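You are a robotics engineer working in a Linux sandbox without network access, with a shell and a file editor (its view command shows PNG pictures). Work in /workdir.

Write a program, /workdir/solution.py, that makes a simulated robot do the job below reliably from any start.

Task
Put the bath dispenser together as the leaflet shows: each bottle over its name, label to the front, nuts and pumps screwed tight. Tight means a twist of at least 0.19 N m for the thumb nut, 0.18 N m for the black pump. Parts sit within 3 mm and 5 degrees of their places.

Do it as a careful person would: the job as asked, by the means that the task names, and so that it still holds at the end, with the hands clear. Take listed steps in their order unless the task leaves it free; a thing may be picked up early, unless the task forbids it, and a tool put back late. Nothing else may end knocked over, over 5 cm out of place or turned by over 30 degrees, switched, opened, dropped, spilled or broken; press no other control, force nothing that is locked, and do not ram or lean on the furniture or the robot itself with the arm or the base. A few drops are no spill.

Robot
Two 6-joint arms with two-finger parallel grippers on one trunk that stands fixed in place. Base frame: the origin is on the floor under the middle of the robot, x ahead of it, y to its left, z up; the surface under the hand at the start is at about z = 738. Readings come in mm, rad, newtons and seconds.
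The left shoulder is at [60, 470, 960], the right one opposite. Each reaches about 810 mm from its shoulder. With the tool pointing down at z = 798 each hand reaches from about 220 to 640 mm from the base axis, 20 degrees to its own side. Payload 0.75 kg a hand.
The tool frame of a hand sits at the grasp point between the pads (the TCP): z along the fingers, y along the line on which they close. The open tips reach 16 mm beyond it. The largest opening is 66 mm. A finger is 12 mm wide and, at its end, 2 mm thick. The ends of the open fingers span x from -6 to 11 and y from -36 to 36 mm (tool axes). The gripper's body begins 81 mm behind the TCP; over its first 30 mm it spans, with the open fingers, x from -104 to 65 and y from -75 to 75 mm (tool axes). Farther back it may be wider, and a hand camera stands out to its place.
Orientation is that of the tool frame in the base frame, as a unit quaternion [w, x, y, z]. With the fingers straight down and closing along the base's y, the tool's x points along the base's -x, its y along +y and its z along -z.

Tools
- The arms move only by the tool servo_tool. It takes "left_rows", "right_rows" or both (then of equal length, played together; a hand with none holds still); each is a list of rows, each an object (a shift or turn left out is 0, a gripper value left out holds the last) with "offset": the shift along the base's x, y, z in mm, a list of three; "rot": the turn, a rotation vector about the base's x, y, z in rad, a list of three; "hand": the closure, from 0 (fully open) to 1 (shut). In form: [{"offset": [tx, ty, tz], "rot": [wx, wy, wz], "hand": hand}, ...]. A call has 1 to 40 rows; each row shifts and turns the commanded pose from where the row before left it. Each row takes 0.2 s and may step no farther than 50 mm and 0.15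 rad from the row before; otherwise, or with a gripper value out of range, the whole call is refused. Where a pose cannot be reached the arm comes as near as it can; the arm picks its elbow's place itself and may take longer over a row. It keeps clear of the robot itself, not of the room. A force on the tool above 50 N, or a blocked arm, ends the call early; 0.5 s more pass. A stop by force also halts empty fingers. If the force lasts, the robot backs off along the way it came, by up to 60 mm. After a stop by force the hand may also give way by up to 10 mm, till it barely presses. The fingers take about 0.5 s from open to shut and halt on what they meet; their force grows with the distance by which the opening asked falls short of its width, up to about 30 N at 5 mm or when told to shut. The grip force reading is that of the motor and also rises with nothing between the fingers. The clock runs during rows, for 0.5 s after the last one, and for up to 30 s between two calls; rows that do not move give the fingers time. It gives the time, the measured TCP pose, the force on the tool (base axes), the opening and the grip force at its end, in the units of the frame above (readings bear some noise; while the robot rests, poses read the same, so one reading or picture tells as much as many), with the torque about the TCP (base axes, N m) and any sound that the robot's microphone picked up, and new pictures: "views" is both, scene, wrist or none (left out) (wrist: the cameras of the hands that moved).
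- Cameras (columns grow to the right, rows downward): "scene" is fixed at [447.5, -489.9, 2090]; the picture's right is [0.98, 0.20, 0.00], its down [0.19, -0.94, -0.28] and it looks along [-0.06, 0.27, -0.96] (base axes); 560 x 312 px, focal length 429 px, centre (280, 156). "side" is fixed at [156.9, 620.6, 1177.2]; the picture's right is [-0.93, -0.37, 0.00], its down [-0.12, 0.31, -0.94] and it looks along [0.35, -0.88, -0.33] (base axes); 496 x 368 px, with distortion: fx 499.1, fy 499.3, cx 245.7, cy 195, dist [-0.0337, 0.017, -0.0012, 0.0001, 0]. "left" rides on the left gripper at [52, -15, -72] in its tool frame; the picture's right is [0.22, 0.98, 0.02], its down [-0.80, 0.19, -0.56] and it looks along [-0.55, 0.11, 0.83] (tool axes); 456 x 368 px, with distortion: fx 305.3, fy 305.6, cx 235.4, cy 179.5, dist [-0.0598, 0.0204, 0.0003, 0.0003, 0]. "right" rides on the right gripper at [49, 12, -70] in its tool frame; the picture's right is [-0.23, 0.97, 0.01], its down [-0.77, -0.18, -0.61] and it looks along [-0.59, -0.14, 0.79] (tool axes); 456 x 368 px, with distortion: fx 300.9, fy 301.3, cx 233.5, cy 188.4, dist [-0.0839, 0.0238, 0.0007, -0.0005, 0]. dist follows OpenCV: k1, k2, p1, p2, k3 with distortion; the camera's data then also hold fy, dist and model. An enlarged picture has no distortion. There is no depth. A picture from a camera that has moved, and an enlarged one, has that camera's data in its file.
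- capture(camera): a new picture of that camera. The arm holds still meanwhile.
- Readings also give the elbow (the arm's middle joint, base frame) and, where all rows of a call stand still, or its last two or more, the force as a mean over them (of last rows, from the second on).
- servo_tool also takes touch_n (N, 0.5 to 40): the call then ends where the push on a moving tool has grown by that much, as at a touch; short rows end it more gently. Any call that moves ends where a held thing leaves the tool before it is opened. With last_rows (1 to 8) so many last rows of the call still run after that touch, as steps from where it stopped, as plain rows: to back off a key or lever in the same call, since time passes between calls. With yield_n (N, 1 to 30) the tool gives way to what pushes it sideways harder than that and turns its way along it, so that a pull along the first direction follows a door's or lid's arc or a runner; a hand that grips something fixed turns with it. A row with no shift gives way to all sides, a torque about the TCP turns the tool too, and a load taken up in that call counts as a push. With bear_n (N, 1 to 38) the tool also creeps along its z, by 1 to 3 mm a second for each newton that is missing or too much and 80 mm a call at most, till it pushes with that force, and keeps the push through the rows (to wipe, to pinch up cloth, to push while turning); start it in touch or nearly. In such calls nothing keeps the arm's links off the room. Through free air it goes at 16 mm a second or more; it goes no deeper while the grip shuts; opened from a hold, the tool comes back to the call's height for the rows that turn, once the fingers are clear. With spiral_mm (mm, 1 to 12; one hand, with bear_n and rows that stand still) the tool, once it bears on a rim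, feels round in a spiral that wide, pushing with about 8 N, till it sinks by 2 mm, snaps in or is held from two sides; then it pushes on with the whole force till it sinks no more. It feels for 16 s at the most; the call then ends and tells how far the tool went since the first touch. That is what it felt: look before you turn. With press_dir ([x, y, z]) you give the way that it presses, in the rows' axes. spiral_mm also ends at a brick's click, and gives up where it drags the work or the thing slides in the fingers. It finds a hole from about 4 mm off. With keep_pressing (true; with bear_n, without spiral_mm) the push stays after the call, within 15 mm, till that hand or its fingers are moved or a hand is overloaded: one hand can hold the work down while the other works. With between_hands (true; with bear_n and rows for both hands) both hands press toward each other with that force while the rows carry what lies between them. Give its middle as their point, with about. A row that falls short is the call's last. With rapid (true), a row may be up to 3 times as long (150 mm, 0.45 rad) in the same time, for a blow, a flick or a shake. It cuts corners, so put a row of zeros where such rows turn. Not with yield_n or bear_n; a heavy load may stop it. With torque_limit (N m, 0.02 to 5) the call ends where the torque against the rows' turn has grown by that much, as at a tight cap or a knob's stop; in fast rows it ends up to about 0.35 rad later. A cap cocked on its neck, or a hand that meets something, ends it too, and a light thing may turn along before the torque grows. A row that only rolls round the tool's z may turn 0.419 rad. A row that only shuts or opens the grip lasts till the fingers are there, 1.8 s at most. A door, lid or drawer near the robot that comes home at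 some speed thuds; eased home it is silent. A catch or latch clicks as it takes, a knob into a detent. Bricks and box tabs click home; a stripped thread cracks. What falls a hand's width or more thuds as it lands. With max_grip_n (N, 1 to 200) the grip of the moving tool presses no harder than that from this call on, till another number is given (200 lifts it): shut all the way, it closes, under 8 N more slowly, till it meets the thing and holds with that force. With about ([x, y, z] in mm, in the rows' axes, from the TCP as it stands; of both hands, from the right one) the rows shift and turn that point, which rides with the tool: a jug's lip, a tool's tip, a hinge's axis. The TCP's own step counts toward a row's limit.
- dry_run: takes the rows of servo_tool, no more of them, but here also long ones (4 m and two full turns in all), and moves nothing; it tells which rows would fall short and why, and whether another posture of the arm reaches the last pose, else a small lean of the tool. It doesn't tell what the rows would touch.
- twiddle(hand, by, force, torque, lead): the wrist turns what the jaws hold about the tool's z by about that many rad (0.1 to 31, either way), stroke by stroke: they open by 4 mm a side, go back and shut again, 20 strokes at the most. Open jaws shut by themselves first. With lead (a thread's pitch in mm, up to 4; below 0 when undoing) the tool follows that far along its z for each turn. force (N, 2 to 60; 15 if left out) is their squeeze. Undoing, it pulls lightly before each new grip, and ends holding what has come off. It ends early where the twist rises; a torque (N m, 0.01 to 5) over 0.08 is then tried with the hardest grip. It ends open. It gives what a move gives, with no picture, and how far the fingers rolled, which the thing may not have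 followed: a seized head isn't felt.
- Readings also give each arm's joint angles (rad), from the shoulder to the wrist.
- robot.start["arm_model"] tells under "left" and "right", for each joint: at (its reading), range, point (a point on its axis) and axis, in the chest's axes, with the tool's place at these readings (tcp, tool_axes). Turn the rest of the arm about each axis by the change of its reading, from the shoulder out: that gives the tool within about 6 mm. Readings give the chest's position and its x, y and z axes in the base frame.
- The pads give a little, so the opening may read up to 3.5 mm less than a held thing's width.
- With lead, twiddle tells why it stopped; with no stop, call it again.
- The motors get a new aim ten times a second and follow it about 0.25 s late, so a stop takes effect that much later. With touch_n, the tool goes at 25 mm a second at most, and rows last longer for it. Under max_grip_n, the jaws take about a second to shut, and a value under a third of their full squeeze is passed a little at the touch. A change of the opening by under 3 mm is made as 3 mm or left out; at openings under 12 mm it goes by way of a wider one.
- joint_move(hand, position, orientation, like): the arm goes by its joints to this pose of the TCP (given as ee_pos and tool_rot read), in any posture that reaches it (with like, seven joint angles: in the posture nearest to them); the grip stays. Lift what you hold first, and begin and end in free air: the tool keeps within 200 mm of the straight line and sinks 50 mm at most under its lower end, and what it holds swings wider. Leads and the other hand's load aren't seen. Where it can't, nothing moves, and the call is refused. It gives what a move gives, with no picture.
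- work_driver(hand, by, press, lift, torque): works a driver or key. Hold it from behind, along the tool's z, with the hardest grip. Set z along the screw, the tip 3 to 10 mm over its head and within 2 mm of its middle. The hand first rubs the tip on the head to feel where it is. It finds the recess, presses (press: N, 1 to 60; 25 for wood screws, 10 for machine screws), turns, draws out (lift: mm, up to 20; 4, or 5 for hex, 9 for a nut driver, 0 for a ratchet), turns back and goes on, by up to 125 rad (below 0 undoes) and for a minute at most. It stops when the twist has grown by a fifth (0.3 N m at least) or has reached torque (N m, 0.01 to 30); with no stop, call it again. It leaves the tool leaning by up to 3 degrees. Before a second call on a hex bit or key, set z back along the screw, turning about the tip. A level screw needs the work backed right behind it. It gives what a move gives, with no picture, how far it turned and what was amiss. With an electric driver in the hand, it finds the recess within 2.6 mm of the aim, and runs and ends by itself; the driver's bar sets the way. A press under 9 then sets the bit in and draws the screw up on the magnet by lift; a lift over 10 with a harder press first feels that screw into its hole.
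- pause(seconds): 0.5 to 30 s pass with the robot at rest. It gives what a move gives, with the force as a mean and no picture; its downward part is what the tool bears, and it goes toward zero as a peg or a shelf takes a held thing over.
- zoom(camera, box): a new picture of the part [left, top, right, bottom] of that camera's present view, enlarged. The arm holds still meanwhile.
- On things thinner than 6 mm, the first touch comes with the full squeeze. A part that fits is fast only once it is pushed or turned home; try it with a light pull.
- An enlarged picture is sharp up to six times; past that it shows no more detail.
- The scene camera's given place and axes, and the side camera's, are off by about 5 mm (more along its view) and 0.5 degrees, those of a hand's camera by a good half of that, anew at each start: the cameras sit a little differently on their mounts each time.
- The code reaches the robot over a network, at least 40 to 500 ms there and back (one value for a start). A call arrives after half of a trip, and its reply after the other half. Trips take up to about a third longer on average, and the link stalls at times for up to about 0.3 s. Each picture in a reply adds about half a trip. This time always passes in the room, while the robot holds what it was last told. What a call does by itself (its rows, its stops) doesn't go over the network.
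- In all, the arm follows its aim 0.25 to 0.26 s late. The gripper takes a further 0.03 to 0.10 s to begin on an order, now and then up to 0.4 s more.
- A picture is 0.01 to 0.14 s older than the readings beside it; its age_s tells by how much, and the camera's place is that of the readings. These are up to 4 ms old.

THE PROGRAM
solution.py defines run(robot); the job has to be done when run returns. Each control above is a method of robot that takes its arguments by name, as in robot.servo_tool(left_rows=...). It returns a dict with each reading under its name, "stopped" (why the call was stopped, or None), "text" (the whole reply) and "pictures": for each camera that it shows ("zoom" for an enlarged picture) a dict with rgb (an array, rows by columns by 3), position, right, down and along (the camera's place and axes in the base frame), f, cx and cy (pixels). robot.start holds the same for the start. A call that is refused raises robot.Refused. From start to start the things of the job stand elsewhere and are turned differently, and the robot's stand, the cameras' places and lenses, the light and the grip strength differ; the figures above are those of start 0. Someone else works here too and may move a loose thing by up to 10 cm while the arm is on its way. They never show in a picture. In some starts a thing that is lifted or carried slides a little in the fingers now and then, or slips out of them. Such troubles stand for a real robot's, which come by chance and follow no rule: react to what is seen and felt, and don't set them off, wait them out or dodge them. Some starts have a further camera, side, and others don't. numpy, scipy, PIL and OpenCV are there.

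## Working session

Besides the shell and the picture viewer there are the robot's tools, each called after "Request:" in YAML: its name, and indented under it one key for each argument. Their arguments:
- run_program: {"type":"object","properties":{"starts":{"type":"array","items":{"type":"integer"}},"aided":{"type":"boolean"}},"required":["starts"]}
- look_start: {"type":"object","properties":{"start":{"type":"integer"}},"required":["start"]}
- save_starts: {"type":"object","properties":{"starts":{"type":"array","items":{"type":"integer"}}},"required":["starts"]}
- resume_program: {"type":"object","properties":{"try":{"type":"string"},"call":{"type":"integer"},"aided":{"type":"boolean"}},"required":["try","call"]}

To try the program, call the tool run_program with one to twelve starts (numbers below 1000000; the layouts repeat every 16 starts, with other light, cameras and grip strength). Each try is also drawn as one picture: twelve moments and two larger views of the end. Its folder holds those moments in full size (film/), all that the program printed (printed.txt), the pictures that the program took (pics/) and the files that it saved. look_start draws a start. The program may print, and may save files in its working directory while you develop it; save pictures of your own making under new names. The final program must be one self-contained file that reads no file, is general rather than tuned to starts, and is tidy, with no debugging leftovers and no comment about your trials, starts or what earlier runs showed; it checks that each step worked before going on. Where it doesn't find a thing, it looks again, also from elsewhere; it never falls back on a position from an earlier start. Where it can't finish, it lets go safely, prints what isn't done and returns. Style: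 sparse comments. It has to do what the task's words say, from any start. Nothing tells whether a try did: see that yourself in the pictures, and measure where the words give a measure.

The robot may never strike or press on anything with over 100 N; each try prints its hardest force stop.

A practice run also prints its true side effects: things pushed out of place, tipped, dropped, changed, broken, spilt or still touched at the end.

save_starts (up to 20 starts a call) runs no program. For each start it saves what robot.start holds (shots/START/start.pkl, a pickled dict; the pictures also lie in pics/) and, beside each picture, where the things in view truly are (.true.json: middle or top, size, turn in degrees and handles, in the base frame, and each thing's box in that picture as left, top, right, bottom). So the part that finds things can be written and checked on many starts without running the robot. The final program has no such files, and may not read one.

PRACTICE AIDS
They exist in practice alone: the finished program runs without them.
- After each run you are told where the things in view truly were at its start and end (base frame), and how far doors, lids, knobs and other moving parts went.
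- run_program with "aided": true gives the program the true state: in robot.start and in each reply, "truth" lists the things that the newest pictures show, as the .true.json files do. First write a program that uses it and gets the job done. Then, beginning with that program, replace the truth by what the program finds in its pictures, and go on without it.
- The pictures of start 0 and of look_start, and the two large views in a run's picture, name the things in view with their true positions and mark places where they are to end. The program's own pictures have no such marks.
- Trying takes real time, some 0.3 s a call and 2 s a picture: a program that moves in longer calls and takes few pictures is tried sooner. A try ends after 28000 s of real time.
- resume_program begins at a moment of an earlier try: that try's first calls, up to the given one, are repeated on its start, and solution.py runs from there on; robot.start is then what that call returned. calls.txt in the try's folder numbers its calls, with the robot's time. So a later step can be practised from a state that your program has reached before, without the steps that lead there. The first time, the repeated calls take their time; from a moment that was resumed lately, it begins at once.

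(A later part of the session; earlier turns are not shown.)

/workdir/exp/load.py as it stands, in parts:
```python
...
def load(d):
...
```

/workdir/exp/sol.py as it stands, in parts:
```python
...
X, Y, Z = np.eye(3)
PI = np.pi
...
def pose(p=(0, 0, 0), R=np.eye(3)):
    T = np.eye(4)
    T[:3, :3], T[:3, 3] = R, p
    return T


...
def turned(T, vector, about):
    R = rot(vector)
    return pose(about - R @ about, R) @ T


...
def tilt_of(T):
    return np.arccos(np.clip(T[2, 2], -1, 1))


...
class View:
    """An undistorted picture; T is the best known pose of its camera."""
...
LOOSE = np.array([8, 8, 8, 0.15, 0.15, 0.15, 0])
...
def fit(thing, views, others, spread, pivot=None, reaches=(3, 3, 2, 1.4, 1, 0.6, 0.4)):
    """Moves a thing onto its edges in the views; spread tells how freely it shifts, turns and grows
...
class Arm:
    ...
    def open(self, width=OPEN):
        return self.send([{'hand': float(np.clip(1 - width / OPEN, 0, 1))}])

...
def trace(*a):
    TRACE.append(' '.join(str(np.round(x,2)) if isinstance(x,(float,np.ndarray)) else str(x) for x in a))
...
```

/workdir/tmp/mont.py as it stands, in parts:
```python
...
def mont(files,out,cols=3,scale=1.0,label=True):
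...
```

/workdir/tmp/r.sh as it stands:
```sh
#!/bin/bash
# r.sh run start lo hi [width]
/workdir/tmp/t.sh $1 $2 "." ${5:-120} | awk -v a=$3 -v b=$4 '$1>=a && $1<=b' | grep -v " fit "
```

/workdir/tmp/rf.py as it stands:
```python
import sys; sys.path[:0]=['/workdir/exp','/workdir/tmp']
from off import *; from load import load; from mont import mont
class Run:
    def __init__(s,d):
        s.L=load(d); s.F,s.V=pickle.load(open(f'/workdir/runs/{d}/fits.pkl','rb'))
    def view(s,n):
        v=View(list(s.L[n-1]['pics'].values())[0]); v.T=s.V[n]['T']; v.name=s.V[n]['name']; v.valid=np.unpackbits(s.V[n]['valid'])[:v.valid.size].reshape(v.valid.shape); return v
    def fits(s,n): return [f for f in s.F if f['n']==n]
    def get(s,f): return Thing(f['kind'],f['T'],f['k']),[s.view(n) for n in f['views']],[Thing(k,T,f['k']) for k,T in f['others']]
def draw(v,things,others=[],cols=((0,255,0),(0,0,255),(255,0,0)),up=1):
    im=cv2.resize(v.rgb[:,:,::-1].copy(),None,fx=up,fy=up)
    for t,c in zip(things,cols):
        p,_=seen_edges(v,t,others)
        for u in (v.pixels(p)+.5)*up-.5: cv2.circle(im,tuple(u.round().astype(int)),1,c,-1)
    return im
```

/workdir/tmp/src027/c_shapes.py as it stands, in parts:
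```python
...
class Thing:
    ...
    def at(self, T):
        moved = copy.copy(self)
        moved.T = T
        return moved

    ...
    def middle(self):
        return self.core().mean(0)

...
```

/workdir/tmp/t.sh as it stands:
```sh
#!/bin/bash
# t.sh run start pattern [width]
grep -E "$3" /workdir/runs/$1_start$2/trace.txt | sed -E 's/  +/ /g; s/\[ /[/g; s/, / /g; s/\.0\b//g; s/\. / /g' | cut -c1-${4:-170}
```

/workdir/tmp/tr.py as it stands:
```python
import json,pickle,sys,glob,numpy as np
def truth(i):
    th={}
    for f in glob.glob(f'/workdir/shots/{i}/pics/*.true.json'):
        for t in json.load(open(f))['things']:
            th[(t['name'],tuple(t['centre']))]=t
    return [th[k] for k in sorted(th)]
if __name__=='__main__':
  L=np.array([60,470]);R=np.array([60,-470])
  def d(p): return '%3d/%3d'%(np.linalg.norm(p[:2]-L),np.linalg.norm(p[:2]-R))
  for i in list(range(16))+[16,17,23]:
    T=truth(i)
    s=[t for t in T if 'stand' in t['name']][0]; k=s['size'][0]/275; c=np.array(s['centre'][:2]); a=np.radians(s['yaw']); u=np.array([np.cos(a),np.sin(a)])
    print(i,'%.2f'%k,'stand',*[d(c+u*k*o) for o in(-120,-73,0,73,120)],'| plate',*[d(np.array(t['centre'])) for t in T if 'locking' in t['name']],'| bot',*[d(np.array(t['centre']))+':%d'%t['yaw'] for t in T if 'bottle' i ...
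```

```bash
cd /workdir && cat tmp/show.py; cat exp/load.py; cat tmp/qq.py; python3 tmp/qq.py 028_start1006 right 372 404 | cut -c1-200
```

```text
import sys; sys.path[:0]=['/workdir/exp','/workdir/tmp']
from rf import *
R=Run(sys.argv[1]); ims=[]
for n in sys.argv[3:]:
    F=R.fits(int(n)); f=max(F,key=lambda f:f['r'][0]+.02*(f is F[0])); t,V,o=R.get(f)
    for v in V: ims.append(draw(v,[t],o))
mont(ims,'/workdir/tmp/m.png',4,float(sys.argv[2]))
import pickle,glob,cv2,json,os,numpy as np
def load(d):
    d='/workdir/runs/'+d
    L=pickle.load(open(d+'/log.pkl','rb'))
    ns=sorted({int(os.path.basename(f).split('_')[0]) for f in glob.glob(d+'/pics/*.png')}-{0}); k=0
    for e in L:
        if e['pics']:
            for c,p in e['pics'].items():
                p['file']=f'{d}/pics/{ns[k]:03d}_{c}.png'
                p['rgb']=cv2.imread(p['file'])[:,:,::-1].copy()
            k+=1
    return L
import sys; sys.path[:0]=['/workdir/exp','/workdir/tmp']
from sol import *
d,h,lo,hi=sys.argv[1:5]; L=pickle.load(open(f'/workdir/runs/{d}/log.pkl','rb')); sd=1 if h=='right' else -1
for e in L[int(lo)-1:int(hi)]:
    if e['name']!='servo_tool' or h+'_rows' not in e['args']: continue
    r=e['r']; q=np.array(r[h+'_joint angles'])[[0,1,3,4,5,6]]*[sd,1,1,sd,1,sd]; F=np.array(r[h+'_contact_force'])
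    J=np.array([(chain(q+x*1e-4)[2]-chain(q)[2])/1e-4 for x in np.eye(6)[:3]])/1000
    rows=e['args'][h+'_rows']; off=np.sum([x.get('offset',[0,0,0]) for x in rows],0)
    print(e['n'],len(rows),off.round(0),np.round(r[h+'_ee_pos']),q,'W%.0f'%norm(chain(q)[2]),'F',F.round(0),'tau',(-J@F).round(1),'w',r[h+'_grip_width'],(r['stopped'] or '')[8:18])
372 6 [ 7.  1. 54.] [ 546. -343.  791.] [0.23 0.74 1.35 0.07 1.08 0.71] W508 F [ 2. -0. -9.] tau [ 0.3 -4.8 -2.2] w 49.7 
375 33 [-170.  242.  -20.] [385. -96. 800.] [0.73 0.79 1.27 0.33 1.25 0.94] W521 F [ 0.  2. 11.] tau [-0.9  5.8  3.2] w 49.7 
378 5 [  8.   1. -33.] [387. -87. 771.] [0.73 0.88 1.22 0.37 1.23 0.88] W528 F [-2.  2.  3.] tau [-1.4  1.5  0.8] w 49.7 
379 2 [  1. -12.  -9.] [385. -96. 758.] [0.71 0.9  1.23 0.39 1.23 0.87] W526 F [ 0.  6. 10.] tau [-2.5  5.2  3.1] w 49.7 
380 2 [10.  2. 23.] [ 386. -101.  758.] [0.7  0.89 1.25 0.38 1.22 0.86] W524 F [11. 14. -8.] tau [-2.1 -3.9  0.8] w 49.7 
381 2 [ 5.  6. 10.] [ 387. -100.  761.] [0.7  0.89 1.24 0.38 1.23 0.89] W525 F [ -4.   2. -11.] tau [-2.  -5.6 -3. ] w 49.7 
382 2 [3. 3. 4.] [390. -98. 763.] [0.7  0.89 1.23 0.38 1.23 0.91] W526 F [  1.   6. -10.] tau [-2.  -4.9 -1.8] w 49.7 
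383 3 [ -7.  -6. -24.] [390. -98. 762.] [0.7  0.89 1.23 0.38 1.23 0.91] W526 F [-13.  -6.   7.] tau [-2.1  3.4 -0.3] w 49.7 
384 2 [2. 2. 7.] [390. -98. 763.] [0.7  0.89 1.23 0.38 1.23 0.91] W527 F [-20. -11.   1.] tau [-2.3  0.4 -3.2] w 49.7 
385 1 [0 0 0] [390. -98. 763.] [0.7  0.89 1.23 0.38 1.23 0.91] W527 F [-9. -2.  2.] tau [-2.3  0.9 -0.8] w 65.8 
386 6 [10. -1. 61.] [ 409. -108.  810.] [0.67 0.81 1.19 0.36 1.33 0.92] W532 F [ 0.  1. -7.] tau [-0.3 -3.9 -2. ] w 65.8 
389 21 [ -2. 107. -26.] [414.  -3. 798.] [ 0.89  1.01  0.81  0.11  1.28 -0.34] W578 F [-13. -16.   3.] tau [-0.   2.2 -0.7] w 65.8 
390 1 [0 0 0] [415.  -2. 798.] [ 0.89  1.01  0.81  0.11  1.28 -0.34] W578 F [-10. -12.   3.] tau [ 0.1  2.5 -0.2] w 57.7 
393 4 [ -2.   0. -28.] [415.  -1. 774.] [ 0.89  1.03  0.84  0.1   1.2  -0.34] W575 F [3. 3. 4.] tau [0.5 2.1 1.4] w 57.7 
396 2 [ 0.  4. -9.] [413.  -0. 763.] [ 0.89  1.06  0.84  0.11  1.19 -0.33] W575 F [ -9. -11.   4.] tau [ 0.1  2.5 -0.1] w 57.7 
397 2 [ 2.  2. -5.] [415.   2. 756.] [ 0.89  1.07  0.82  0.1   1.18 -0.34] W576 F [-12. -17.   5.] tau [ 0.8  2.7 -0.6] w 57.7 
398 3 [-2. -2. -8.] [415.   2. 754.] [ 0.89  1.08  0.82  0.1   1.18 -0.35] W577 F [-13. -18.   9.] tau [0.5 5.3 0.6] w 57.7 
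399 1 [0 0 0] [413.   4. 754.] [ 0.9   1.08  0.81  0.1   1.18 -0.35] W577 F [-13. -16.   8.] tau [-0.2  4.4  0.3] w 40.6 
400 6 [ 4.  4. 62.] [411.   2. 785.] [ 0.9   1.03  0.82  0.1   1.24 -0.34] W577 F [  2.   3. -10.] tau [-0.3 -6.  -2.7] w 40.6 
403 21 [ 104. -148.   96.] [ 523. -141.  909.] [ 0.57  0.81  0.83  0.13  1.46 -0.65] W576 F [2. 1. 3.] tau [0.2 1.3 0.9] w 40.6 
```

```bash
cd /workdir && cat tmp/rf.py; cat > tmp/ovl.py <<'E'
# ovl.py rundir kind scale calls... : draws the believed thing of that kind into the views of the fits at those calls
import sys; sys.path[:0]=['/workdir/exp','/workdir/tmp']
from rf import *
R=Run(sys.argv[1]); ims=[]
for n in sys.argv[4:]:
    F=R.fits(int(n)); t,V,o=R.get(F[0])
    th=[x for x in [t]+o if x.kind==sys.argv[2]]
    for v in V[-1:]: ims.append(draw(v,th,[x for x in o if x not in th]))
mont(ims,'/workdir/tmp/m.png',3,float(sys.argv[3]))
E
python3 tmp/ovl.py 028_start1006 stand 0.9 368 374 377 388 402 405
```

```text
import sys; sys.path[:0]=['/workdir/exp','/workdir/tmp']
from off import *; from load import load; from mont import mont
class Run:
    def __init__(s,d):
        s.L=load(d); s.F,s.V=pickle.load(open(f'/workdir/runs/{d}/fits.pkl','rb'))
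    def view(s,n):
        v=View(list(s.L[n-1]['pics'].values())[0]); v.T=s.V[n]['T']; v.name=s.V[n]['name']; v.valid=np.unpackbits(s.V[n]['valid'])[:v.valid.size].reshape(v.valid.shape); return v
    def fits(s,n): return [f for f in s.F if f['n']==n]
    def get(s,f): return Thing(f['kind'],f['T'],f['k']),[s.view(n) for n in f['views']],[Thing(k,T,f['k']) for k,T in f['others']]
def draw(v,things,others=[],cols=((0,255,0),(0,0,255),(255,0,0)),up=1):
    im=cv2.resize(v.rgb[:,:,::-1].copy(),None,fx=up,fy=up)
    for t,c in zip(things,cols):
        p,_=seen_edges(v,t,others)
        for u in (v.pixels(p)+.5)*up-.5: cv2.circle(im,tuple(u.round().astype(int)),1,c,-1)
    return im
```

View /workdir/tmp/m.png

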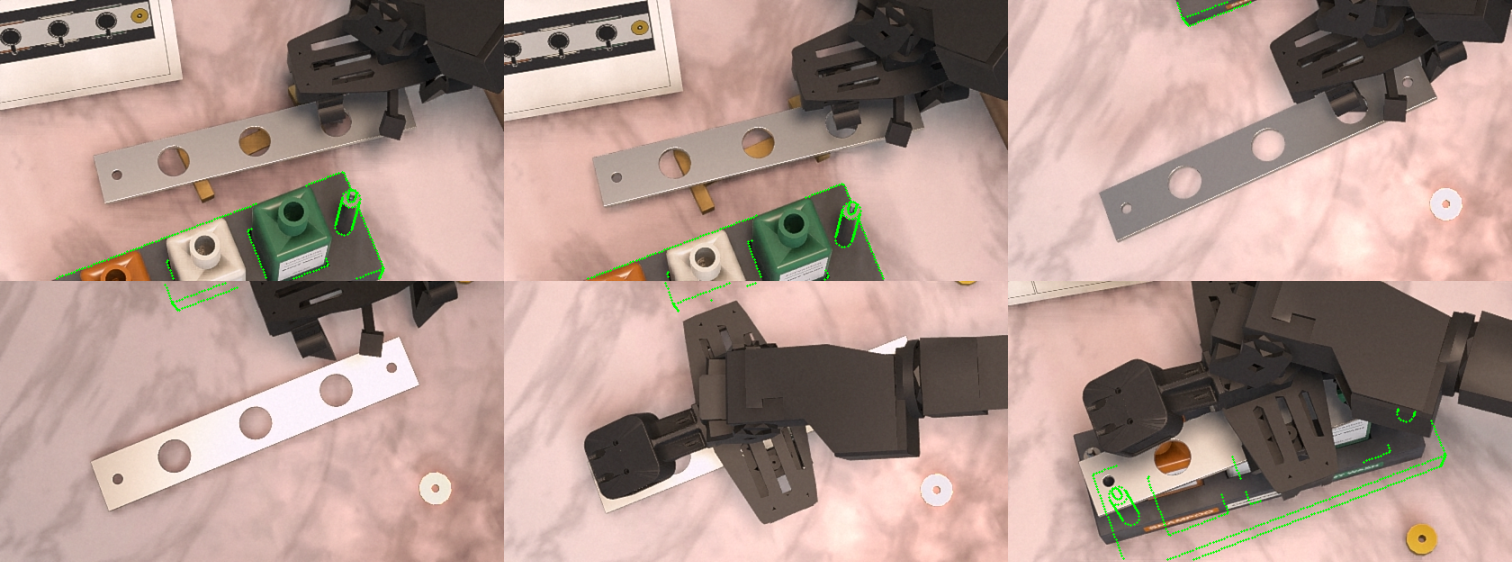

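```bash
cd /workdir && python3 build.py - && cat tmp/off.py && cat > tmp/nn.py <<'E'
import sys; sys.path[:0]=['/workdir/exp','/workdir/tmp']
from rf import *
d=sys.argv[1]; R=Run(d); N=pickle.load(open(f'/workdir/runs/{d}/notes.pkl','rb')); ims=[]
def views_of(e):
    V=[]
    for n,name,T,valid in e['views'][1:]:
        v=View(list(R.L[n-1]['pics'].values())[0]); v.T=T; v.name=name; v.valid=np.unpackbits(valid)[:v.valid.size].reshape(v.valid.shape); V.append(v)
    return V
for e in N:
    if str(e['n']) not in sys.argv[2:]: continue
    V=views_of(e); o=[Thing(*x) for x in e['others']]; t=Thing(e['kind'],e['T'],e['k'])
    print(e['n'],e['hue'],[(t.at(T).middle().round(0),round(np.degrees(tilt_of(T)))) for T in e['lead'][:8]],len(e['lead']))
    for T in t.T, turned(t.T,X*PI,t.middle()):
        u=t.at(T); print('   ',fit(u,V,o,LOOSE,pose(u.middle()),(5,4,3,2,1.4,1,.6)),u.middle(),np.degrees(tilt_of(u.T)))
    for v in V: ims.append(draw(v,[t],o))
mont(ims,'/workdir/tmp/m.png',4,0.8)
E
python3 tmp/nn.py 028_start1003 1362 1391 1397 1629; sed -n 1,156p src/c_shapes.py
```

```text
# ---------------------------------------------------------------- shapes

class Shape:
    """Upright blocks and cylinders: their edges, to be seen, and their planes, to hide and to hit things."""
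    SIDES = 12

    def __init__(self, spacing=2.5):
        self.spacing = spacing
        self.lines, self.marks = np.zeros((0, 4, 3)), np.zeros((0, 2))
        self.planes = np.zeros((0, self.SIDES + 2, 4))

    def edge(self, points, along, face, other, sharp, rounding):
        self.lines = np.r_[self.lines, np.stack(np.broadcast_arrays(points, along, face, other), 1)]
        self.marks = np.r_[self.marks, np.tile([sharp and not rounding, rounding], (len(points), 1))]

    def spaced(self, a, b):
        n = max(1, int(round(norm(b - a) / self.spacing)))
        return a + (np.arange(n)[:, None] + 0.5) / n * (b - a)

    def solid(self, at, reach, low, high):
        normals = np.r_[level(np.arange(self.SIDES) * 2 * PI / self.SIDES), [Z, -Z]]
        offsets = normals @ at + np.r_[reach(normals[:-2]), high, -low]
        self.planes = np.r_[self.planes, np.c_[normals, -offsets][None]]

    def block(self, length, width, low, high, at=(0, 0), rounding=0.0, hollow=False):
        at, half = np.r_[at, 0], np.array([length / 2, width / 2, 0])
        inner = half - rounding * (X + Y)
        for out in X, Y, -X, -Y:
            along = np.cross(Z, out)
            a, b = at + (out - along) * inner, at + (out + along) * inner
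            self.edge(self.spaced(a, b) + (high - rounding) * Z, along, Z, Z if hollow else out, True, rounding)
            if not hollow:
                self.edge(self.spaced(a, b) + (low + rounding) * Z, along, -Z, out, True, rounding)
                self.edge(b + self.spaced((low + rounding) * Z, (high - rounding) * Z), Z, out, along, True, rounding)
        if not hollow:
            self.solid(at, lambda n: np.abs(n) @ inner + 0.7 * rounding, low + 0.3 * rounding, high - 0.3 * rounding)
        return self

    def cylinder(self, radius, low, high, at=(0, 0), rounding=0.0, hollow=False, points=12):
        at, n = np.r_[at, 0], max(points, int(2 * PI * radius / self.spacing))
        out = level(np.arange(n) * 2 * PI / n)
        self.edge(at + out * (radius - rounding) + (high - rounding) * Z, np.cross(Z, out),
                  Z, Z if hollow else out, True, rounding)
        if not hollow:
            self.edge(at + out * radius + low * Z, np.cross(Z, out), -Z, out, True, 0)
            for way in Z, -Z:
                self.edge(at + self.spaced(low * Z, (high - rounding) * Z), way, 0 * Z, 0 * Z, False, radius)
            self.solid(at, lambda n: np.full(len(n), 0.965 * radius - 0.2 * rounding), low, high - 0.3 * rounding)
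        return self

    def sticker(self, width, low, high, y):
        corners = np.array([[-width / 2, y, low], [width / 2, y, low], [width / 2, y, high], [-width / 2, y, high]])
        for a, b in zip(corners, np.roll(corners, 1, 0)):
            self.edge(self.spaced(a, b), unit(b - a), -Y, -Y, True, 0)
        return self

    def outline(self, eye):
        """Points of the edges that face the eye, and their directions."""
        points, along, face, other = self.lines.transpose(1, 0, 2)
        ray = eye - points
        a, b = (face * ray).sum(1) > 0, (other * ray).sum(1) >= 0
        use = (a != b) | (a & (self.marks[:, 0] > 0))
        out = unit(np.cross(along[use], ray[use]))
        out *= np.where((out * (face + other)[use]).sum(1) < 0, -1, 1)[:, None]
        return points[use] + out * self.marks[use, 1:], along[use]

    def hides(self, points, eye, margin):
        start = self.planes[..., :3] @ points.T + self.planes[..., 3:] - margin
        slope = self.planes[..., :3] @ (eye - points).T + 1e-9
        t = -start / slope
        return (np.where(slope < 0, t, 0).max(1) < np.where(slope > 0, t, 1).min(1)).any(0)

    def distance(self, points):
        return (self.planes[..., :3] @ points.T + self.planes[..., 3:]).max(1).min(0)


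# Proportions of the parts, which all share one scale. Fronts face local -y; a pump's spout points along local x.
PITCH, STUD_X = 72.0, 122.3
SLAB_TOP, FLOOR, POST_TOP, STUD_TOP = 40.0, 14.8, 121.0, 136.0
BODY_TOP, NECK_TOP = 105.3, 133.3
REST_TOP = 12.0
NUT_SET, PUMP_SET, PUMP_HOME = 131.5, 122.7, 117.3
PLATE_THICK, NUT_TOP, BLOCK_TOP, COLLAR_TOP, PUMP_TOP, TUBE = 5.0, 16.0, 105.0, 19.0, 41.5, 88.5
LABEL_LINES = (85, 1.6, 0.45), (75, 0.8, 0.5), (65, 1.8, 1.0), (42.5, 1.3, 0.3)  # height, size, darkness


def make_shapes():
    stand, plate = Shape().block(280, 90, 0, SLAB_TOP), Shape().block(276.5, 44, 0, PLATE_THICK)
    for x in -PITCH, 0, PITCH:
        stand.block(52.4, 52.4, FLOOR, SLAB_TOP, (x, 0), hollow=True)
        plate.cylinder(13.5, 0, PLATE_THICK, (x, 0), hollow=True)
    for x in -STUD_X, STUD_X:
        stand.cylinder(7, SLAB_TOP, POST_TOP, (x, 0)).cylinder(2.9, POST_TOP, STUD_TOP, (x, 0), rounding=0.8)
        plate.cylinder(4, 0, PLATE_THICK, (x, 0), hollow=True)
    return dict(
        stand=stand, plate=plate, block=Shape().block(230, 70, 0, BLOCK_TOP),
        rest=Shape(1.5).block(11, 56, -12, 0, (-51.5, 0)).block(11, 56, -12, 0, (51.5, 0)).block(92, 17, -12, -6),
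        bottle=Shape(2).block(50, 50, -0.5, BODY_TOP, rounding=6).cylinder(11.6, BODY_TOP, NECK_TOP)
        .cylinder(7.4, 0, NECK_TOP, hollow=True).sticker(40.4, 35.5, 96.5, -25.3),
        nut=Shape(1.2).cylinder(12.7, 4.5, NUT_TOP).cylinder(7, 0, 4.5).cylinder(3.3, 0, NUT_TOP, hollow=True),
        pump=Shape(1.5).cylinder(16.1, 0, COLLAR_TOP, rounding=2.6).cylinder(13.4, 27.3, PUMP_TOP, rounding=3)
        .block(22, 7, 31, 38, (21, 0), rounding=3.4).cylinder(2.15, -TUBE, 0, points=36),
        spout=Shape().block(16, 7, 28, 40, (25, 0)))


SHAPES = make_shapes()
WEIGHTS, HEAVIEST = dict(bottle=5.1, plate=2.65), 8.0  # N, on the safe side


class Thing:
    def __init__(self, kind, T, scale=1.0):
        self.kind, self.shape, self.T, self.scale = kind, SHAPES[kind], T, scale
        self.weight, self.signs, self.hue, self.noted = WEIGHTS.get(kind, 0) * scale ** 3, np.zeros(4), None, T

    def at(self, T):
        moved = copy.copy(self)
        moved.T = T
        return moved

    @property
    def place(self):
        return self.T[:3, 3]

    def local(self, points):
        return (points - self.place) @ self.T[:3, :3] / self.scale

    def point(self, local):
        return apply(self.T, np.asarray(local, float) * self.scale)

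    def outline(self, eye):
        points, along = self.shape.outline(self.local(eye))
        return self.point(points), along @ self.T[:3, :3].T

    def hides(self, points, eye, margin=-0.3):
        return self.shape.hides(self.local(points), self.local(eye), margin)

    def distance(self, points):
        return self.shape.distance(self.local(points)) * self.scale

    def surface(self):
        lines, rounding = self.shape.lines[::3], self.shape.marks[::3, 1:]
        return self.point(lines[:, 0] + unit(lines[:, 2] + lines[:, 3]) * rounding)

    def core(self):
        """Points on and in the thing, leaving out a pump's tube."""
        points = self.surface()
        points = points[self.local(points)[:, 2] > -1]
        return np.r_[points, (points + points.mean(0)) / 2]

    def middle(self):
        return self.core().mean(0)

    def resting(self, R, z):
        """The thing turned as R, with its middle at x = y = 0 and its lowest point at z."""
        thing = self.at(pose(R=R))
        return self.at(pose(np.r_[-thing.middle()[:2], z - thing.surface()[:, 2].min()], R))cat: tmp/off.py: No such file or directory
python3.13: can't open file '/workdir/tmp/nn.py': [Errno 2] No such file or directory
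```

View /workdir/tmp/m.png

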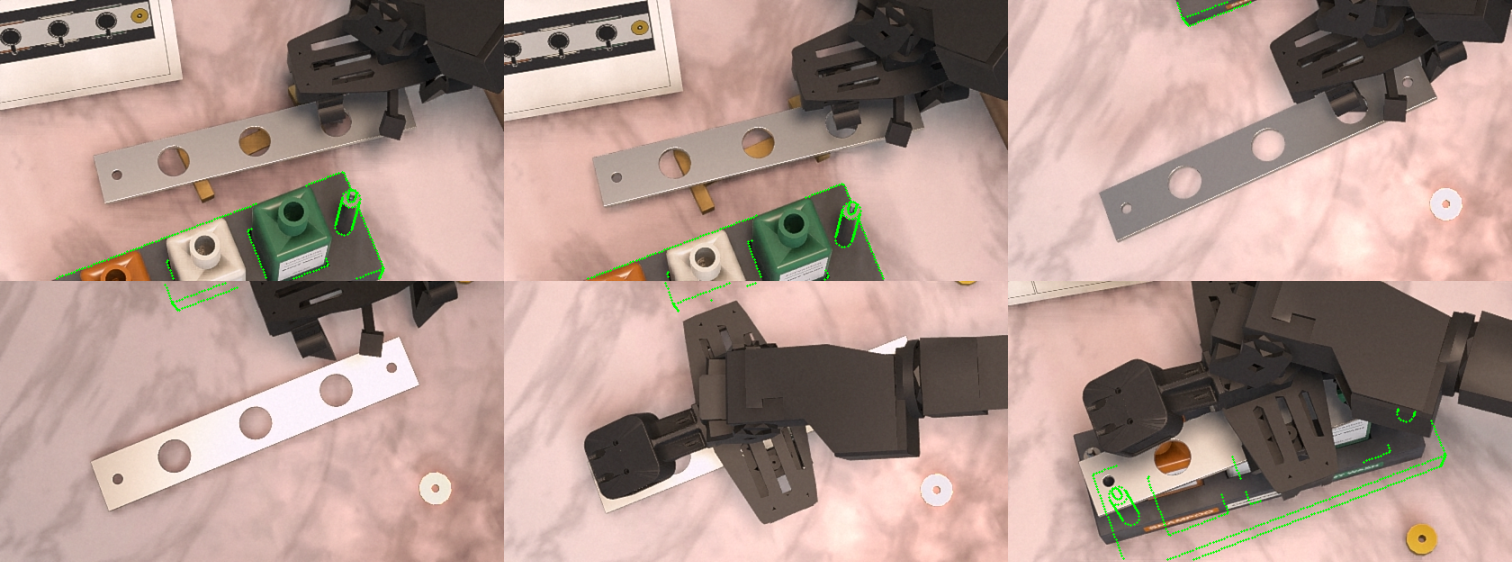

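```bash
cd /workdir && cat exp/off.py | head -20; cat tmp/ov.py; cat > tmp/nn.py <<'E'
import sys; sys.path[:0]=['/workdir/exp','/workdir/tmp']
from rf import *
d=sys.argv[1]; R=Run(d); N=pickle.load(open(f'/workdir/runs/{d}/notes.pkl','rb')); ims=[]
def views_of(e):
    V=[]
    for n,name,T,valid in e['views'][1:]:
        v=View(list(R.L[n-1]['pics'].values())[0]); v.T=T; v.name=name; v.valid=np.unpackbits(valid)[:v.valid.size].reshape(v.valid.shape); V.append(v)
    return V
for e in N:
    if str(e['n']) not in sys.argv[2:]: continue
    V=views_of(e); o=[Thing(*x) for x in e['others']]; t=Thing(e['kind'],e['T'],e['k'])
    print(e['n'],e['hue'],[(t.at(T).middle().round(0),round(np.degrees(tilt_of(T)))) for T in e['lead'][:8]],len(e['lead']))
    for T in t.T, turned(t.T,X*PI,t.middle()):
        u=t.at(T); print('   ',fit(u,V,o,LOOSE,pose(u.middle()),(5,4,3,2,1.4,1,.6)),u.middle(),np.degrees(tilt_of(u.T)))
    for v in V: ims.append(draw(v,[t],o))
mont(ims,'/workdir/tmp/m.png',4,0.8)
E
python3 tmp/nn.py 028_start1003 1362 1391 1397 1629 | cut -c1-400
```

```text
import sys; sys.path[:0]=['/workdir/exp','/workdir/tmp']
from sol import *
from tr import truth
def from_truth(tr):
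    out=[]; k=[t for t in tr if 'stand' in t['name']][0]['size'][0]/280
    for t in tr:
        kind=t['name'].split()[-1]
        if kind not in SHAPES: continue
        a=np.radians(t['yaw']); T=pose(np.r_[t['centre'][:2],t['foot_top_z'][0]],rot(Z*a))
        if kind=='pump': T=T@pose([0,7.8*k,TUBE*k],rot(-Z*PI/2))
        if kind=='block': T=T@pose(R=rot(Z*PI/2))
        if kind=='rest': T[2,3]=t['foot_top_z'][1]
        o=Thing(kind,T,k if kind!='rest' else t['size'][0]/114); o.name=t['name']; out.append(o)
    if not any(t.kind=='block' for t in out):
        p=np.array([t.place for t in out if t.kind=='pump']); out.append(Thing('block',pose(p.mean(0)-Z*k*BLOCK_TOP,rot(Z*heading(p[2]-p[0]))),k)); out[-1].name='block'
    if not any(t.kind=='rest' for t in out): out.append(Thing('rest',[t for t in out if t.kind=='plate'][0].T,1.05))
    return out
class FR: pass
def world(i):
    P=Planner(); P.robot=FR(); P.robot.start=pickle.load(open(f'/workdir/shots/{i}/start.pkl','rb'))
import sys; sys.path[:0]=['/workdir/exp','/workdir/tmp']
from rf import *
def overviews(R):
    """stitched overviews of a run: list of (call number, view)"""
    out=[];cur=[]
    T=[v['T'] for v in R.V.values() if v['name']=='scene']
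    for e in R.L+[dict(name='x')]:
        if e['name']=='zoom' and e['args']['camera']=='scene': cur.append(e)
        else:
            if len(cur)>5:
                w=[round(c['args']['box'][2]-c['args']['box'][0],2) for c in cur]; m=max(set(w),key=w.count)
                v=stitched([View(c['pics']['zoom']) for c,a in zip(cur,w) if a==m]); v.T=T[-1] if T else v.T; out.append((cur[-1]['n'],v))
            cur=[]
    return out
def flat(v,p,z,half=150,step=.5):
    n=int(2*half/step); return cv2.flip(cv2.transpose(v.flattened(v.rgb,np.array(p[:2])-half,(n,n),z,step)[0]),-1)[:,:,::-1].copy()
1362 [ 0.73  0.41 -1.14] [(array([ 510., -231.,  756.]), 36), (array([ 512., -223.,  784.]), 38), (array([ 509., -234.,  744.]), 36), (array([ 510., -231.,  741.]), 178), (array([ 511., -228.,  753.]), 179), (array([ 510., -230.,  740.]), 1), (array([ 511., -230.,  741.]), 1), (array([ 510., -230.,  740.]), 1)] 22
    (0.6973570585250854, 265) [ 510.58 -230.33  740.16] 0.04575542524301693
    (0.606921374797821, 353) [ 510.59 -230.26  744.64] 179.6794091955825
1391 [ 0.73  0.41 -1.14] [(array([ 517., -197.,  864.]), 37), (array([ 511., -228.,  753.]), 179), (array([ 510., -231.,  741.]), 178), (array([ 510., -230.,  756.]), 36), (array([ 508., -233.,  744.]), 35), (array([ 512., -227.,  753.]), 1), (array([ 510., -230.,  740.]), 1), (array([ 511., -230.,  741.]), 1)] 22
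    (0.5379515290260315, 356) [ 510.73 -230.17  744.75] 179.36714240937528
    (0.4988115429878235, 267) [ 510.74 -230.14  740.26] 0.5281034593512911
1397 [ 0.73  0.41 -1.14] [(array([ 517., -197.,  864.]), 37), (array([ 510., -231.,  741.]), 178), (array([ 508., -233.,  744.]), 35), (array([ 510., -230.,  740.]), 1), (array([ 511., -230.,  741.]), 1), (array([ 510., -230.,  740.]), 1), (array([ 510., -229.,  746.]), 92), (array([ 523., -194.,  866.]), 91)] 10
    (0.5522210597991943, 356) [ 510.64 -230.16  745.24] 179.34697153020412
    (0.5216639637947083, 267) [ 510.59 -230.17  740.73] 0.8141958328756699
1629 [ 0.73  0.41 -1.14] [(array([ 543., -191.,  781.]), 178), (array([ 542., -198.,  781.]), 0), (array([ 546., -170.,  741.]), 1)] 3
    (0.3507419526576996, 275) [ 543.45 -179.92  762.14] 171.34483047930252
    (0.3770940899848938, 210) [ 543.24 -180.01  761.92] 14.622060817187
```

View /workdir/tmp/m.png

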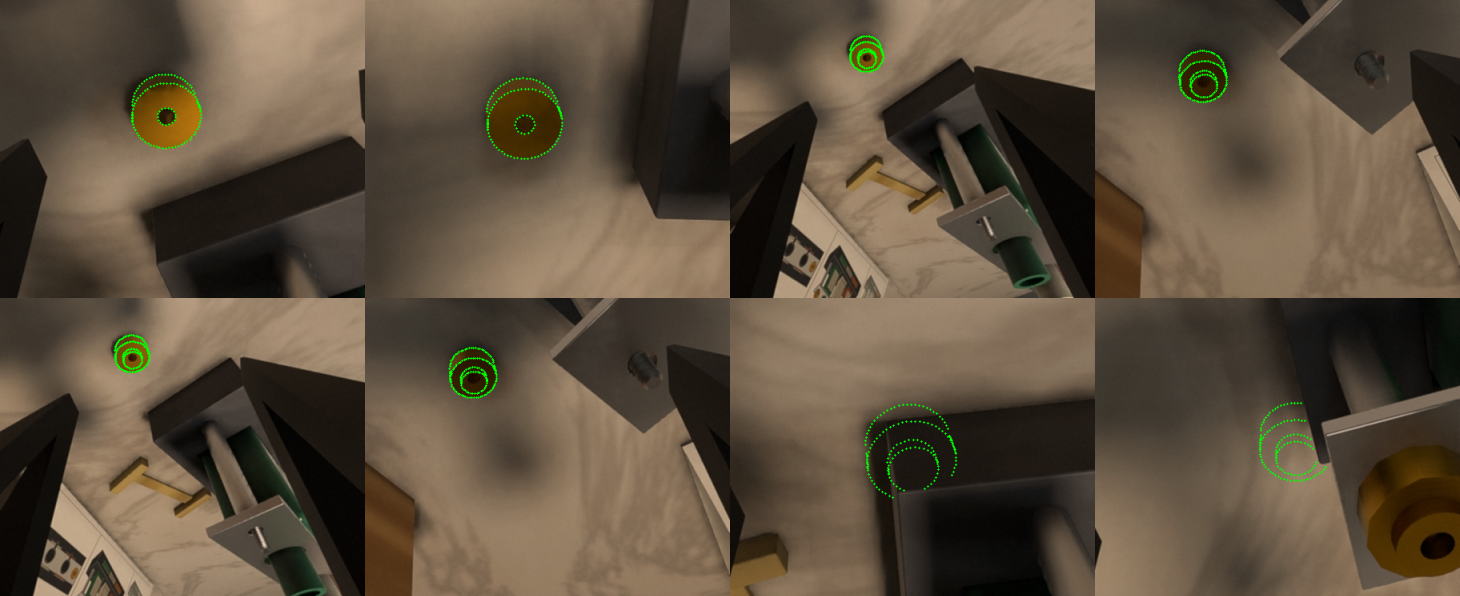

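```bash
cd /workdir && cat > tmp/st.py <<'E'
import glob,re,numpy as np,collections
S=collections.defaultdict(list); Z=collections.defaultdict(list)
for f in sorted(glob.glob('/workdir/runs/02[678]_start*/trace.txt')):
    name=f.split('/')[-2]; peck=False; sh=[]
    for l in open(f):
        w=l.split()
        if ' LEG ' in l: peck=False
        if ' PECK ' in l: peck=True
        if ' SEATED ' in l:
            v=[float(x) for x in l[l.index('[')+1:l.index(']')].split()]
            Z[w[3],peck].append((v[2],name,w[0])); peck=False
        if ' locate stand' in l: sh.append(float(w[4]))
    print(name,len(sh),np.percentile(sh,[0,10,50,90]).round(2))
for k,v in Z.items():
    v.sort(); print(k,len(v),np.percentile([x[0] for x in v],[5,50,95]).round(1),v[:2],v[-5:])
E
python3 tmp/st.py | cut -c1-330
```

```text
026_start36 13 [0.61 0.66 0.73 0.76]
026_start38 15 [0.49 0.54 0.68 0.72]
026_start45 19 [0.54 0.55 0.58 0.63]
026_start48 13 [0.51 0.55 0.63 0.67]
026_start49 14 [0.61 0.62 0.68 0.7 ]
026_start50 14 [0.65 0.67 0.69 0.71]
026_start56 3 [0.79 0.79 0.8  0.82]
026_start58 15 [0.41 0.55 0.62 0.69]
026_start60 13 [0.65 0.76 0.78 0.81]
026_start62 13 [0.52 0.55 0.74 0.85]
027_start56 16 [0.68 0.7  0.76 0.8 ]
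027_start66 17 [0.61 0.63 0.71 0.82]
027_start67 14 [0.73 0.76 0.78 0.81]
027_start69 14 [0.67 0.7  0.76 0.81]
027_start71 14 [0.62 0.62 0.67 0.7 ]
027_start72 15 [0.56 0.58 0.6  0.63]
027_start73 14 [0.57 0.58 0.66 0.72]
027_start75 14 [0.47 0.5  0.61 0.71]
027_start78 14 [0.56 0.57 0.6  0.66]
027_start79 15 [0.49 0.55 0.59 0.63]
028_start1000 56 [0.63 0.65 0.73 0.77]
028_start1001 37 [0.53 0.66 0.68 0.71]
028_start1002 39 [0.52 0.55 0.57 0.62]
028_start1003 27 [0.   0.   0.32 0.65]
028_start1004 47 [0.6  0.64 0.72 0.77]
028_start1005 41 [0.56 0.59 0.62 0.66]
028_start1006 36 [0.   0.6  0.68 0.79]
028_start1007 36 [0.61 0.7  0.75 0.79]
028_start1008 27 [0.56 0.61 0.67 0.78]
028_start1009 43 [0.39 0.4  0.48 0.59]
('bottle', True) 90 [-0.9 -0.2  1.2] [(-1.9, '026_start56', '235'), (-1.2, '028_start1006', '302')] [(1.3, '027_start66', '215'), (1.7, '027_start71', '290'), (2.7, '027_start56', '164'), (3.8, '026_start50', '179'), (3.8, '028_start1000', '240')]
('bottle', False) 70 [0.7 1.4 2.6] [(0.6, '027_start75', '248'), (0.7, '027_start67', '242')] [(2.6, '026_start49', '128'), (2.6, '027_start69', '136'), (2.9, '028_start1006', '210'), (4.9, '028_start1008', '122'), (14.5, '027_start71', '226')]
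('plate', True) 29 [-1.7 -0.7  4.1] [(-2.0, '026_start36', '333'), (-1.8, '027_start67', '342')] [(2.2, '028_start1009', '363'), (2.4, '028_start1000', '367'), (4.0, '028_start1008', '327'), (4.2, '027_start56', '374'), (5.7, '028_start1001', '396')]
('nut', False) 34 [-2.1 -0.2  0.3] [(-4.2, '028_start1003', '1472'), (-4.1, '028_start1003', '1417')] [(0.3, '026_start60', '346'), (0.3, '027_start66', '416'), (0.3, '028_start1003', '904'), (0.4, '028_start1003', '1336'), (0.6, '026_start36', '370')]
('nut', True) 58 [-1.3 -0.1  1. ] [(-5.7, '028_start1003', '1504'), (-1.9, '027_start69', '408')] [(0.9, '028_start1000', '666'), (1.0, '026_start38', '628'), (1.1, '026_start38', '444'), (1.5, '027_start72', '615'), (1.9, '028_start1006', '525')]
('pump', True) 85 [-1.   0.5  1.8] [(-1.9, '026_start62', '1174'), (-1.3, '027_start56', '929')] [(1.8, '028_start1008', '890'), (2.2, '028_start1009', '789'), (7.2, '028_start1004', '962'), (7.4, '028_start1006', '1212'), (7.9, '028_start1009', '1142')]
('plate', False) 15 [ 1.2  5.1 13.3] [(-0.2, '028_start1006', '414'), (1.8, '026_start62', '358')] [(6.9, '026_start38', '333'), (10.6, '028_start1002', '307'), (12.2, '028_start1006', '383'), (12.8, '028_start1003', '316'), (14.4, '027_start75', '327')]
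```

```bash
cd /workdir && tmp/r.sh 028 1004 950 1000 150 | grep -vE '  fit|settle' | cut -c1-150 | head -24; echo; tmp/r.sh 028 1009 1125 1180 150 | grep -vE '  fit|settle' | cut -c1-150 | head -26; echo;  tmp/r.sh 028 1001 385 404 150 | grep -vE '  fit|settle' | cut -c1-150 | head -16; grep -h 'PECK pump 10.6' runs/02[678]_start*/trace.txt | awk '{print $(NF-6), $0}' | grep -E 'True' | sed 's/.*True//' | awk '{gsub(/[][]/,""); if (sqrt($1*$1+$2*$2)>2 || $3>-3.2) print}' | head -40
```

```text
951 1723 locate stand 0.74 [-0.3 0.2 0.1 0 0 0.1]
956 1732 lower 3.4 owed 1.5 [-4.5 -4.6 4 ]
957 1733 lower 3.4 owed 6.4 [0.3 -1 10 ]
958 1734 lower 1.9 owed 9.8 [0 0 11.3]
959 1738 stir 2 0.15 [0.35 0.32]
960 1742 stir 3.2 0.04 [0.45 0.12]
961 1746 stir 4.4 -0.17 [0.65 0.02]
961 1746 PECK pump 10.6 [0 0.] True [1.6 0.8 -2.7 0.2 0.2 -0.1]
962 1747 lower 19.2 owed 8 [-8.3 -5.1 10.1]
962 1747 SEATED pump [1.8 0.8 7.2 0.2 0.3 -0.1]
967 1752 locate pump 0.72 [4.8 1.9 7.2 0.2 0.2 5 ]
967 1752 LEG pump right lean 0 w 29.7 [0 0 8.57] [445.93 -160.49 880.32] [443.39 -164.97 873.12] tilt [0 0.] margin 8
971 1756 locate pump 0.69 [0.1 -0.1 0 0 0 -0.1]
974 1758 locate pump 0.73 [0 0.2 0 -0 0 0.3]
978 1765 gripped pump 28.1 29.7 [-2.4 0.3 0.6 0.2 -0.3 0.1]
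981 1768 locate pump 0.73 [-3 -0.6 0.8 -1.8 4.9 0.1]
981 1768 LOW None
984 1773 locate pump 0.73 [-0 0 0.3 0 -0.1 0.1]
986 1773 locate stand 0.74 [0.3 -0 0.1 0 0 0.1]
989 1780 lower 1.6 owed 0.5 [-4.3 -3.7 0.7]
990 1781 lower -0.2 owed 2.7 [0.8 -0.4 3.8]
990 1781 PECK pump 99.1 [0 0.] True [-0.2 0.2 -4.2 -0.1 0.1 -0.5]
993 1784 locate pump 0.81 [-0.1 0.1 -0.2 -0.2 0.1 0.1]
995 1784 locate stand 0.77 [-0.2 0 0.1 0 0 -0 ]

1126 1976 lower 5.2 owed 2.7 [-6.9 -5.2 -1.7]
1127 1977 lower -3.6 owed 0.6 [-12.5 -9.6 -3.8]
1127 1977 PECK pump 99.1 [0 0.] True [0.2 -0.3 -7.5 -0.5 -0.8 -0.1]
1130 1981 locate pump 0.79 [0.3 -0.2 -0.5 -0.1 -0.1 -0 ]
1132 1981 locate stand 0.57 [-0 0 0 -0 -0 0.1]
1135 1985 lower 3.7 owed 2.8 [-8.5 -6.8 1 ]
1136 1986 lower 3.6 owed 7.8 [-10 -8.4 6.2]
1137 1987 lower 3.2 owed 12.5 [-9.4 -6.7 11.2]
1138 1991 stir 2 0.68 [1.74 1.01]
1139 1994 stir 3.2 0.25 [1.55 0.6 ]
1140 1998 stir 4.4 0.03 [1.94 0.38]
1141 2002 stir 5.6 -0.34 [1.93 1.21]
1141 2002 PECK pump 10.6 [0 0.] True [-2.4 1.7 -2.8 -0.2 0 -0.6]
1142 2003 lower 19.9 owed 7.9 [-1.9 -2 9.4]
1142 2003 SEATED pump [-2.3 1.7 7.9 -0 0 -0.7]
1147 2007 locate pump 0.73 [-3.8 4 8 -0.2 -0 -5.4]
1147 2007 LEG pump right lean 0 w 32.66 [0 0 9.12] [461.16 -147.96 887.28] [456.21 -150.44 879.26] tilt [0 0.] margin 8
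1151 2011 locate pump 0.76 [-0 -0.3 0 -0 0 -0 ]
1154 2013 locate pump 0.76 [-0.2 0.5 0 0 -0 1.4]
1157 2016 gripped pump 30.8 32.66 [-0.1 0.6 2.1 0.2 -0 -0.1]
1160 2021 locate pump 0.73 [4.8 -3 -1.1 -2.9 -3.9 0 ]
1160 2021 LOW None
1163 2024 locate pump 0.72 [-0 -0.2 -0.5 0 0.1 -0 ]
1165 2024 locate stand 0.57 [0.1 -0.1 -0 0 -0 -0.1]
1168 2030 lower 3.6 owed 1.8 [1.2 1.2 4.2]
1169 2030 lower -2.3 owed 1 [-2.8 -1.3 2.1]

386 691 lower 4.2 owed 0.6 [1.2 -0.2 2.5]
387 692 lower -2.8 owed 0 [-2.5 -0.9 1.5]
387 692 PECK plate 27.1 [0 0.] True [0.1 1.8 -6.9 0.5 0.1 0.6]
389 692 locate plate 0.62 [-0 -0.1 -0.8 0.2 -0 -0.2]
391 692 locate stand 0.71 [0.1 0 0 -0 -0 -0 ]
393 698 lower 1.7 owed 0 [0.4 -0.1 2.6]
394 699 lower -3.6 owed 0 [-7.5 -3 -0.9]
394 699 PECK plate 15 [0 0.] True [-0.6 1.1 -7.8 0.5 0.4 -0.1]
396 702 lower 17.5 owed 7.6 [-3 -4.1 9.6]
396 702 SEATED plate [0.8 -0.6 5.7 0.5 -0.4 -0.3]
401 706 locate plate 0.72 [-0.6 1 -0.1 0 0 0.3]
  -2.   -1.1 -10.4   0.3   1.2   0.1
  2.3 -1.2 -6.9 -0.8 -0.4  0.1
  1.4 -1.7 -7.1 -0.6 -0.4 -0.1
 -2.4 -0.3 -6.8 -0.2  0.5  0.4
 -1.1  1.6 -2.6  0.2 -0.1 -0.1
 -2.6 -1.  -5.8 -0.1  0.5 -0.1
 -1.4  1.7 -9.7  0.2  0.4  0.2
   2.1  -2.  -11.6  -1.2  -1.1  -0.1
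  0.8  1.9 -6.9  0.6 -0.5 -0. 
  1.8  1.4 -8.1  0.2 -0.3 -0.3
 -2.1  0.  -4.7 -0.1  0.5 -0.1
 -1.  -1.9 -7.9 -0.6  0.5  0.2
 -1.8 -2.8 -3.6 -0.1  0.1 -0.4
   1.9  -0.7 -10.7  -0.7  -1.1  -0.1
  1.9 -1.  -6.3 -0.4  0.2 -0.3
 -2.3 -1.2 -4.5 -0.2  0.4  0.3
  1.6  0.8 -2.7  0.2  0.2 -0.1
 -2.  -0.4 -8.3  0.2  0.8 -0.2
 -2.8  0.4 -7.3  0.1  0.5  0.2
 -0.3  2.3 -5.7  0.4  0.   0.2
  2.9  1.3 -2.7  0.6 -0.5 -0.3
  1.9 -1.6 -9.7 -1.1 -0.8 -0.4
 -2.4  1.7 -2.8 -0.2  0.  -0.6
```

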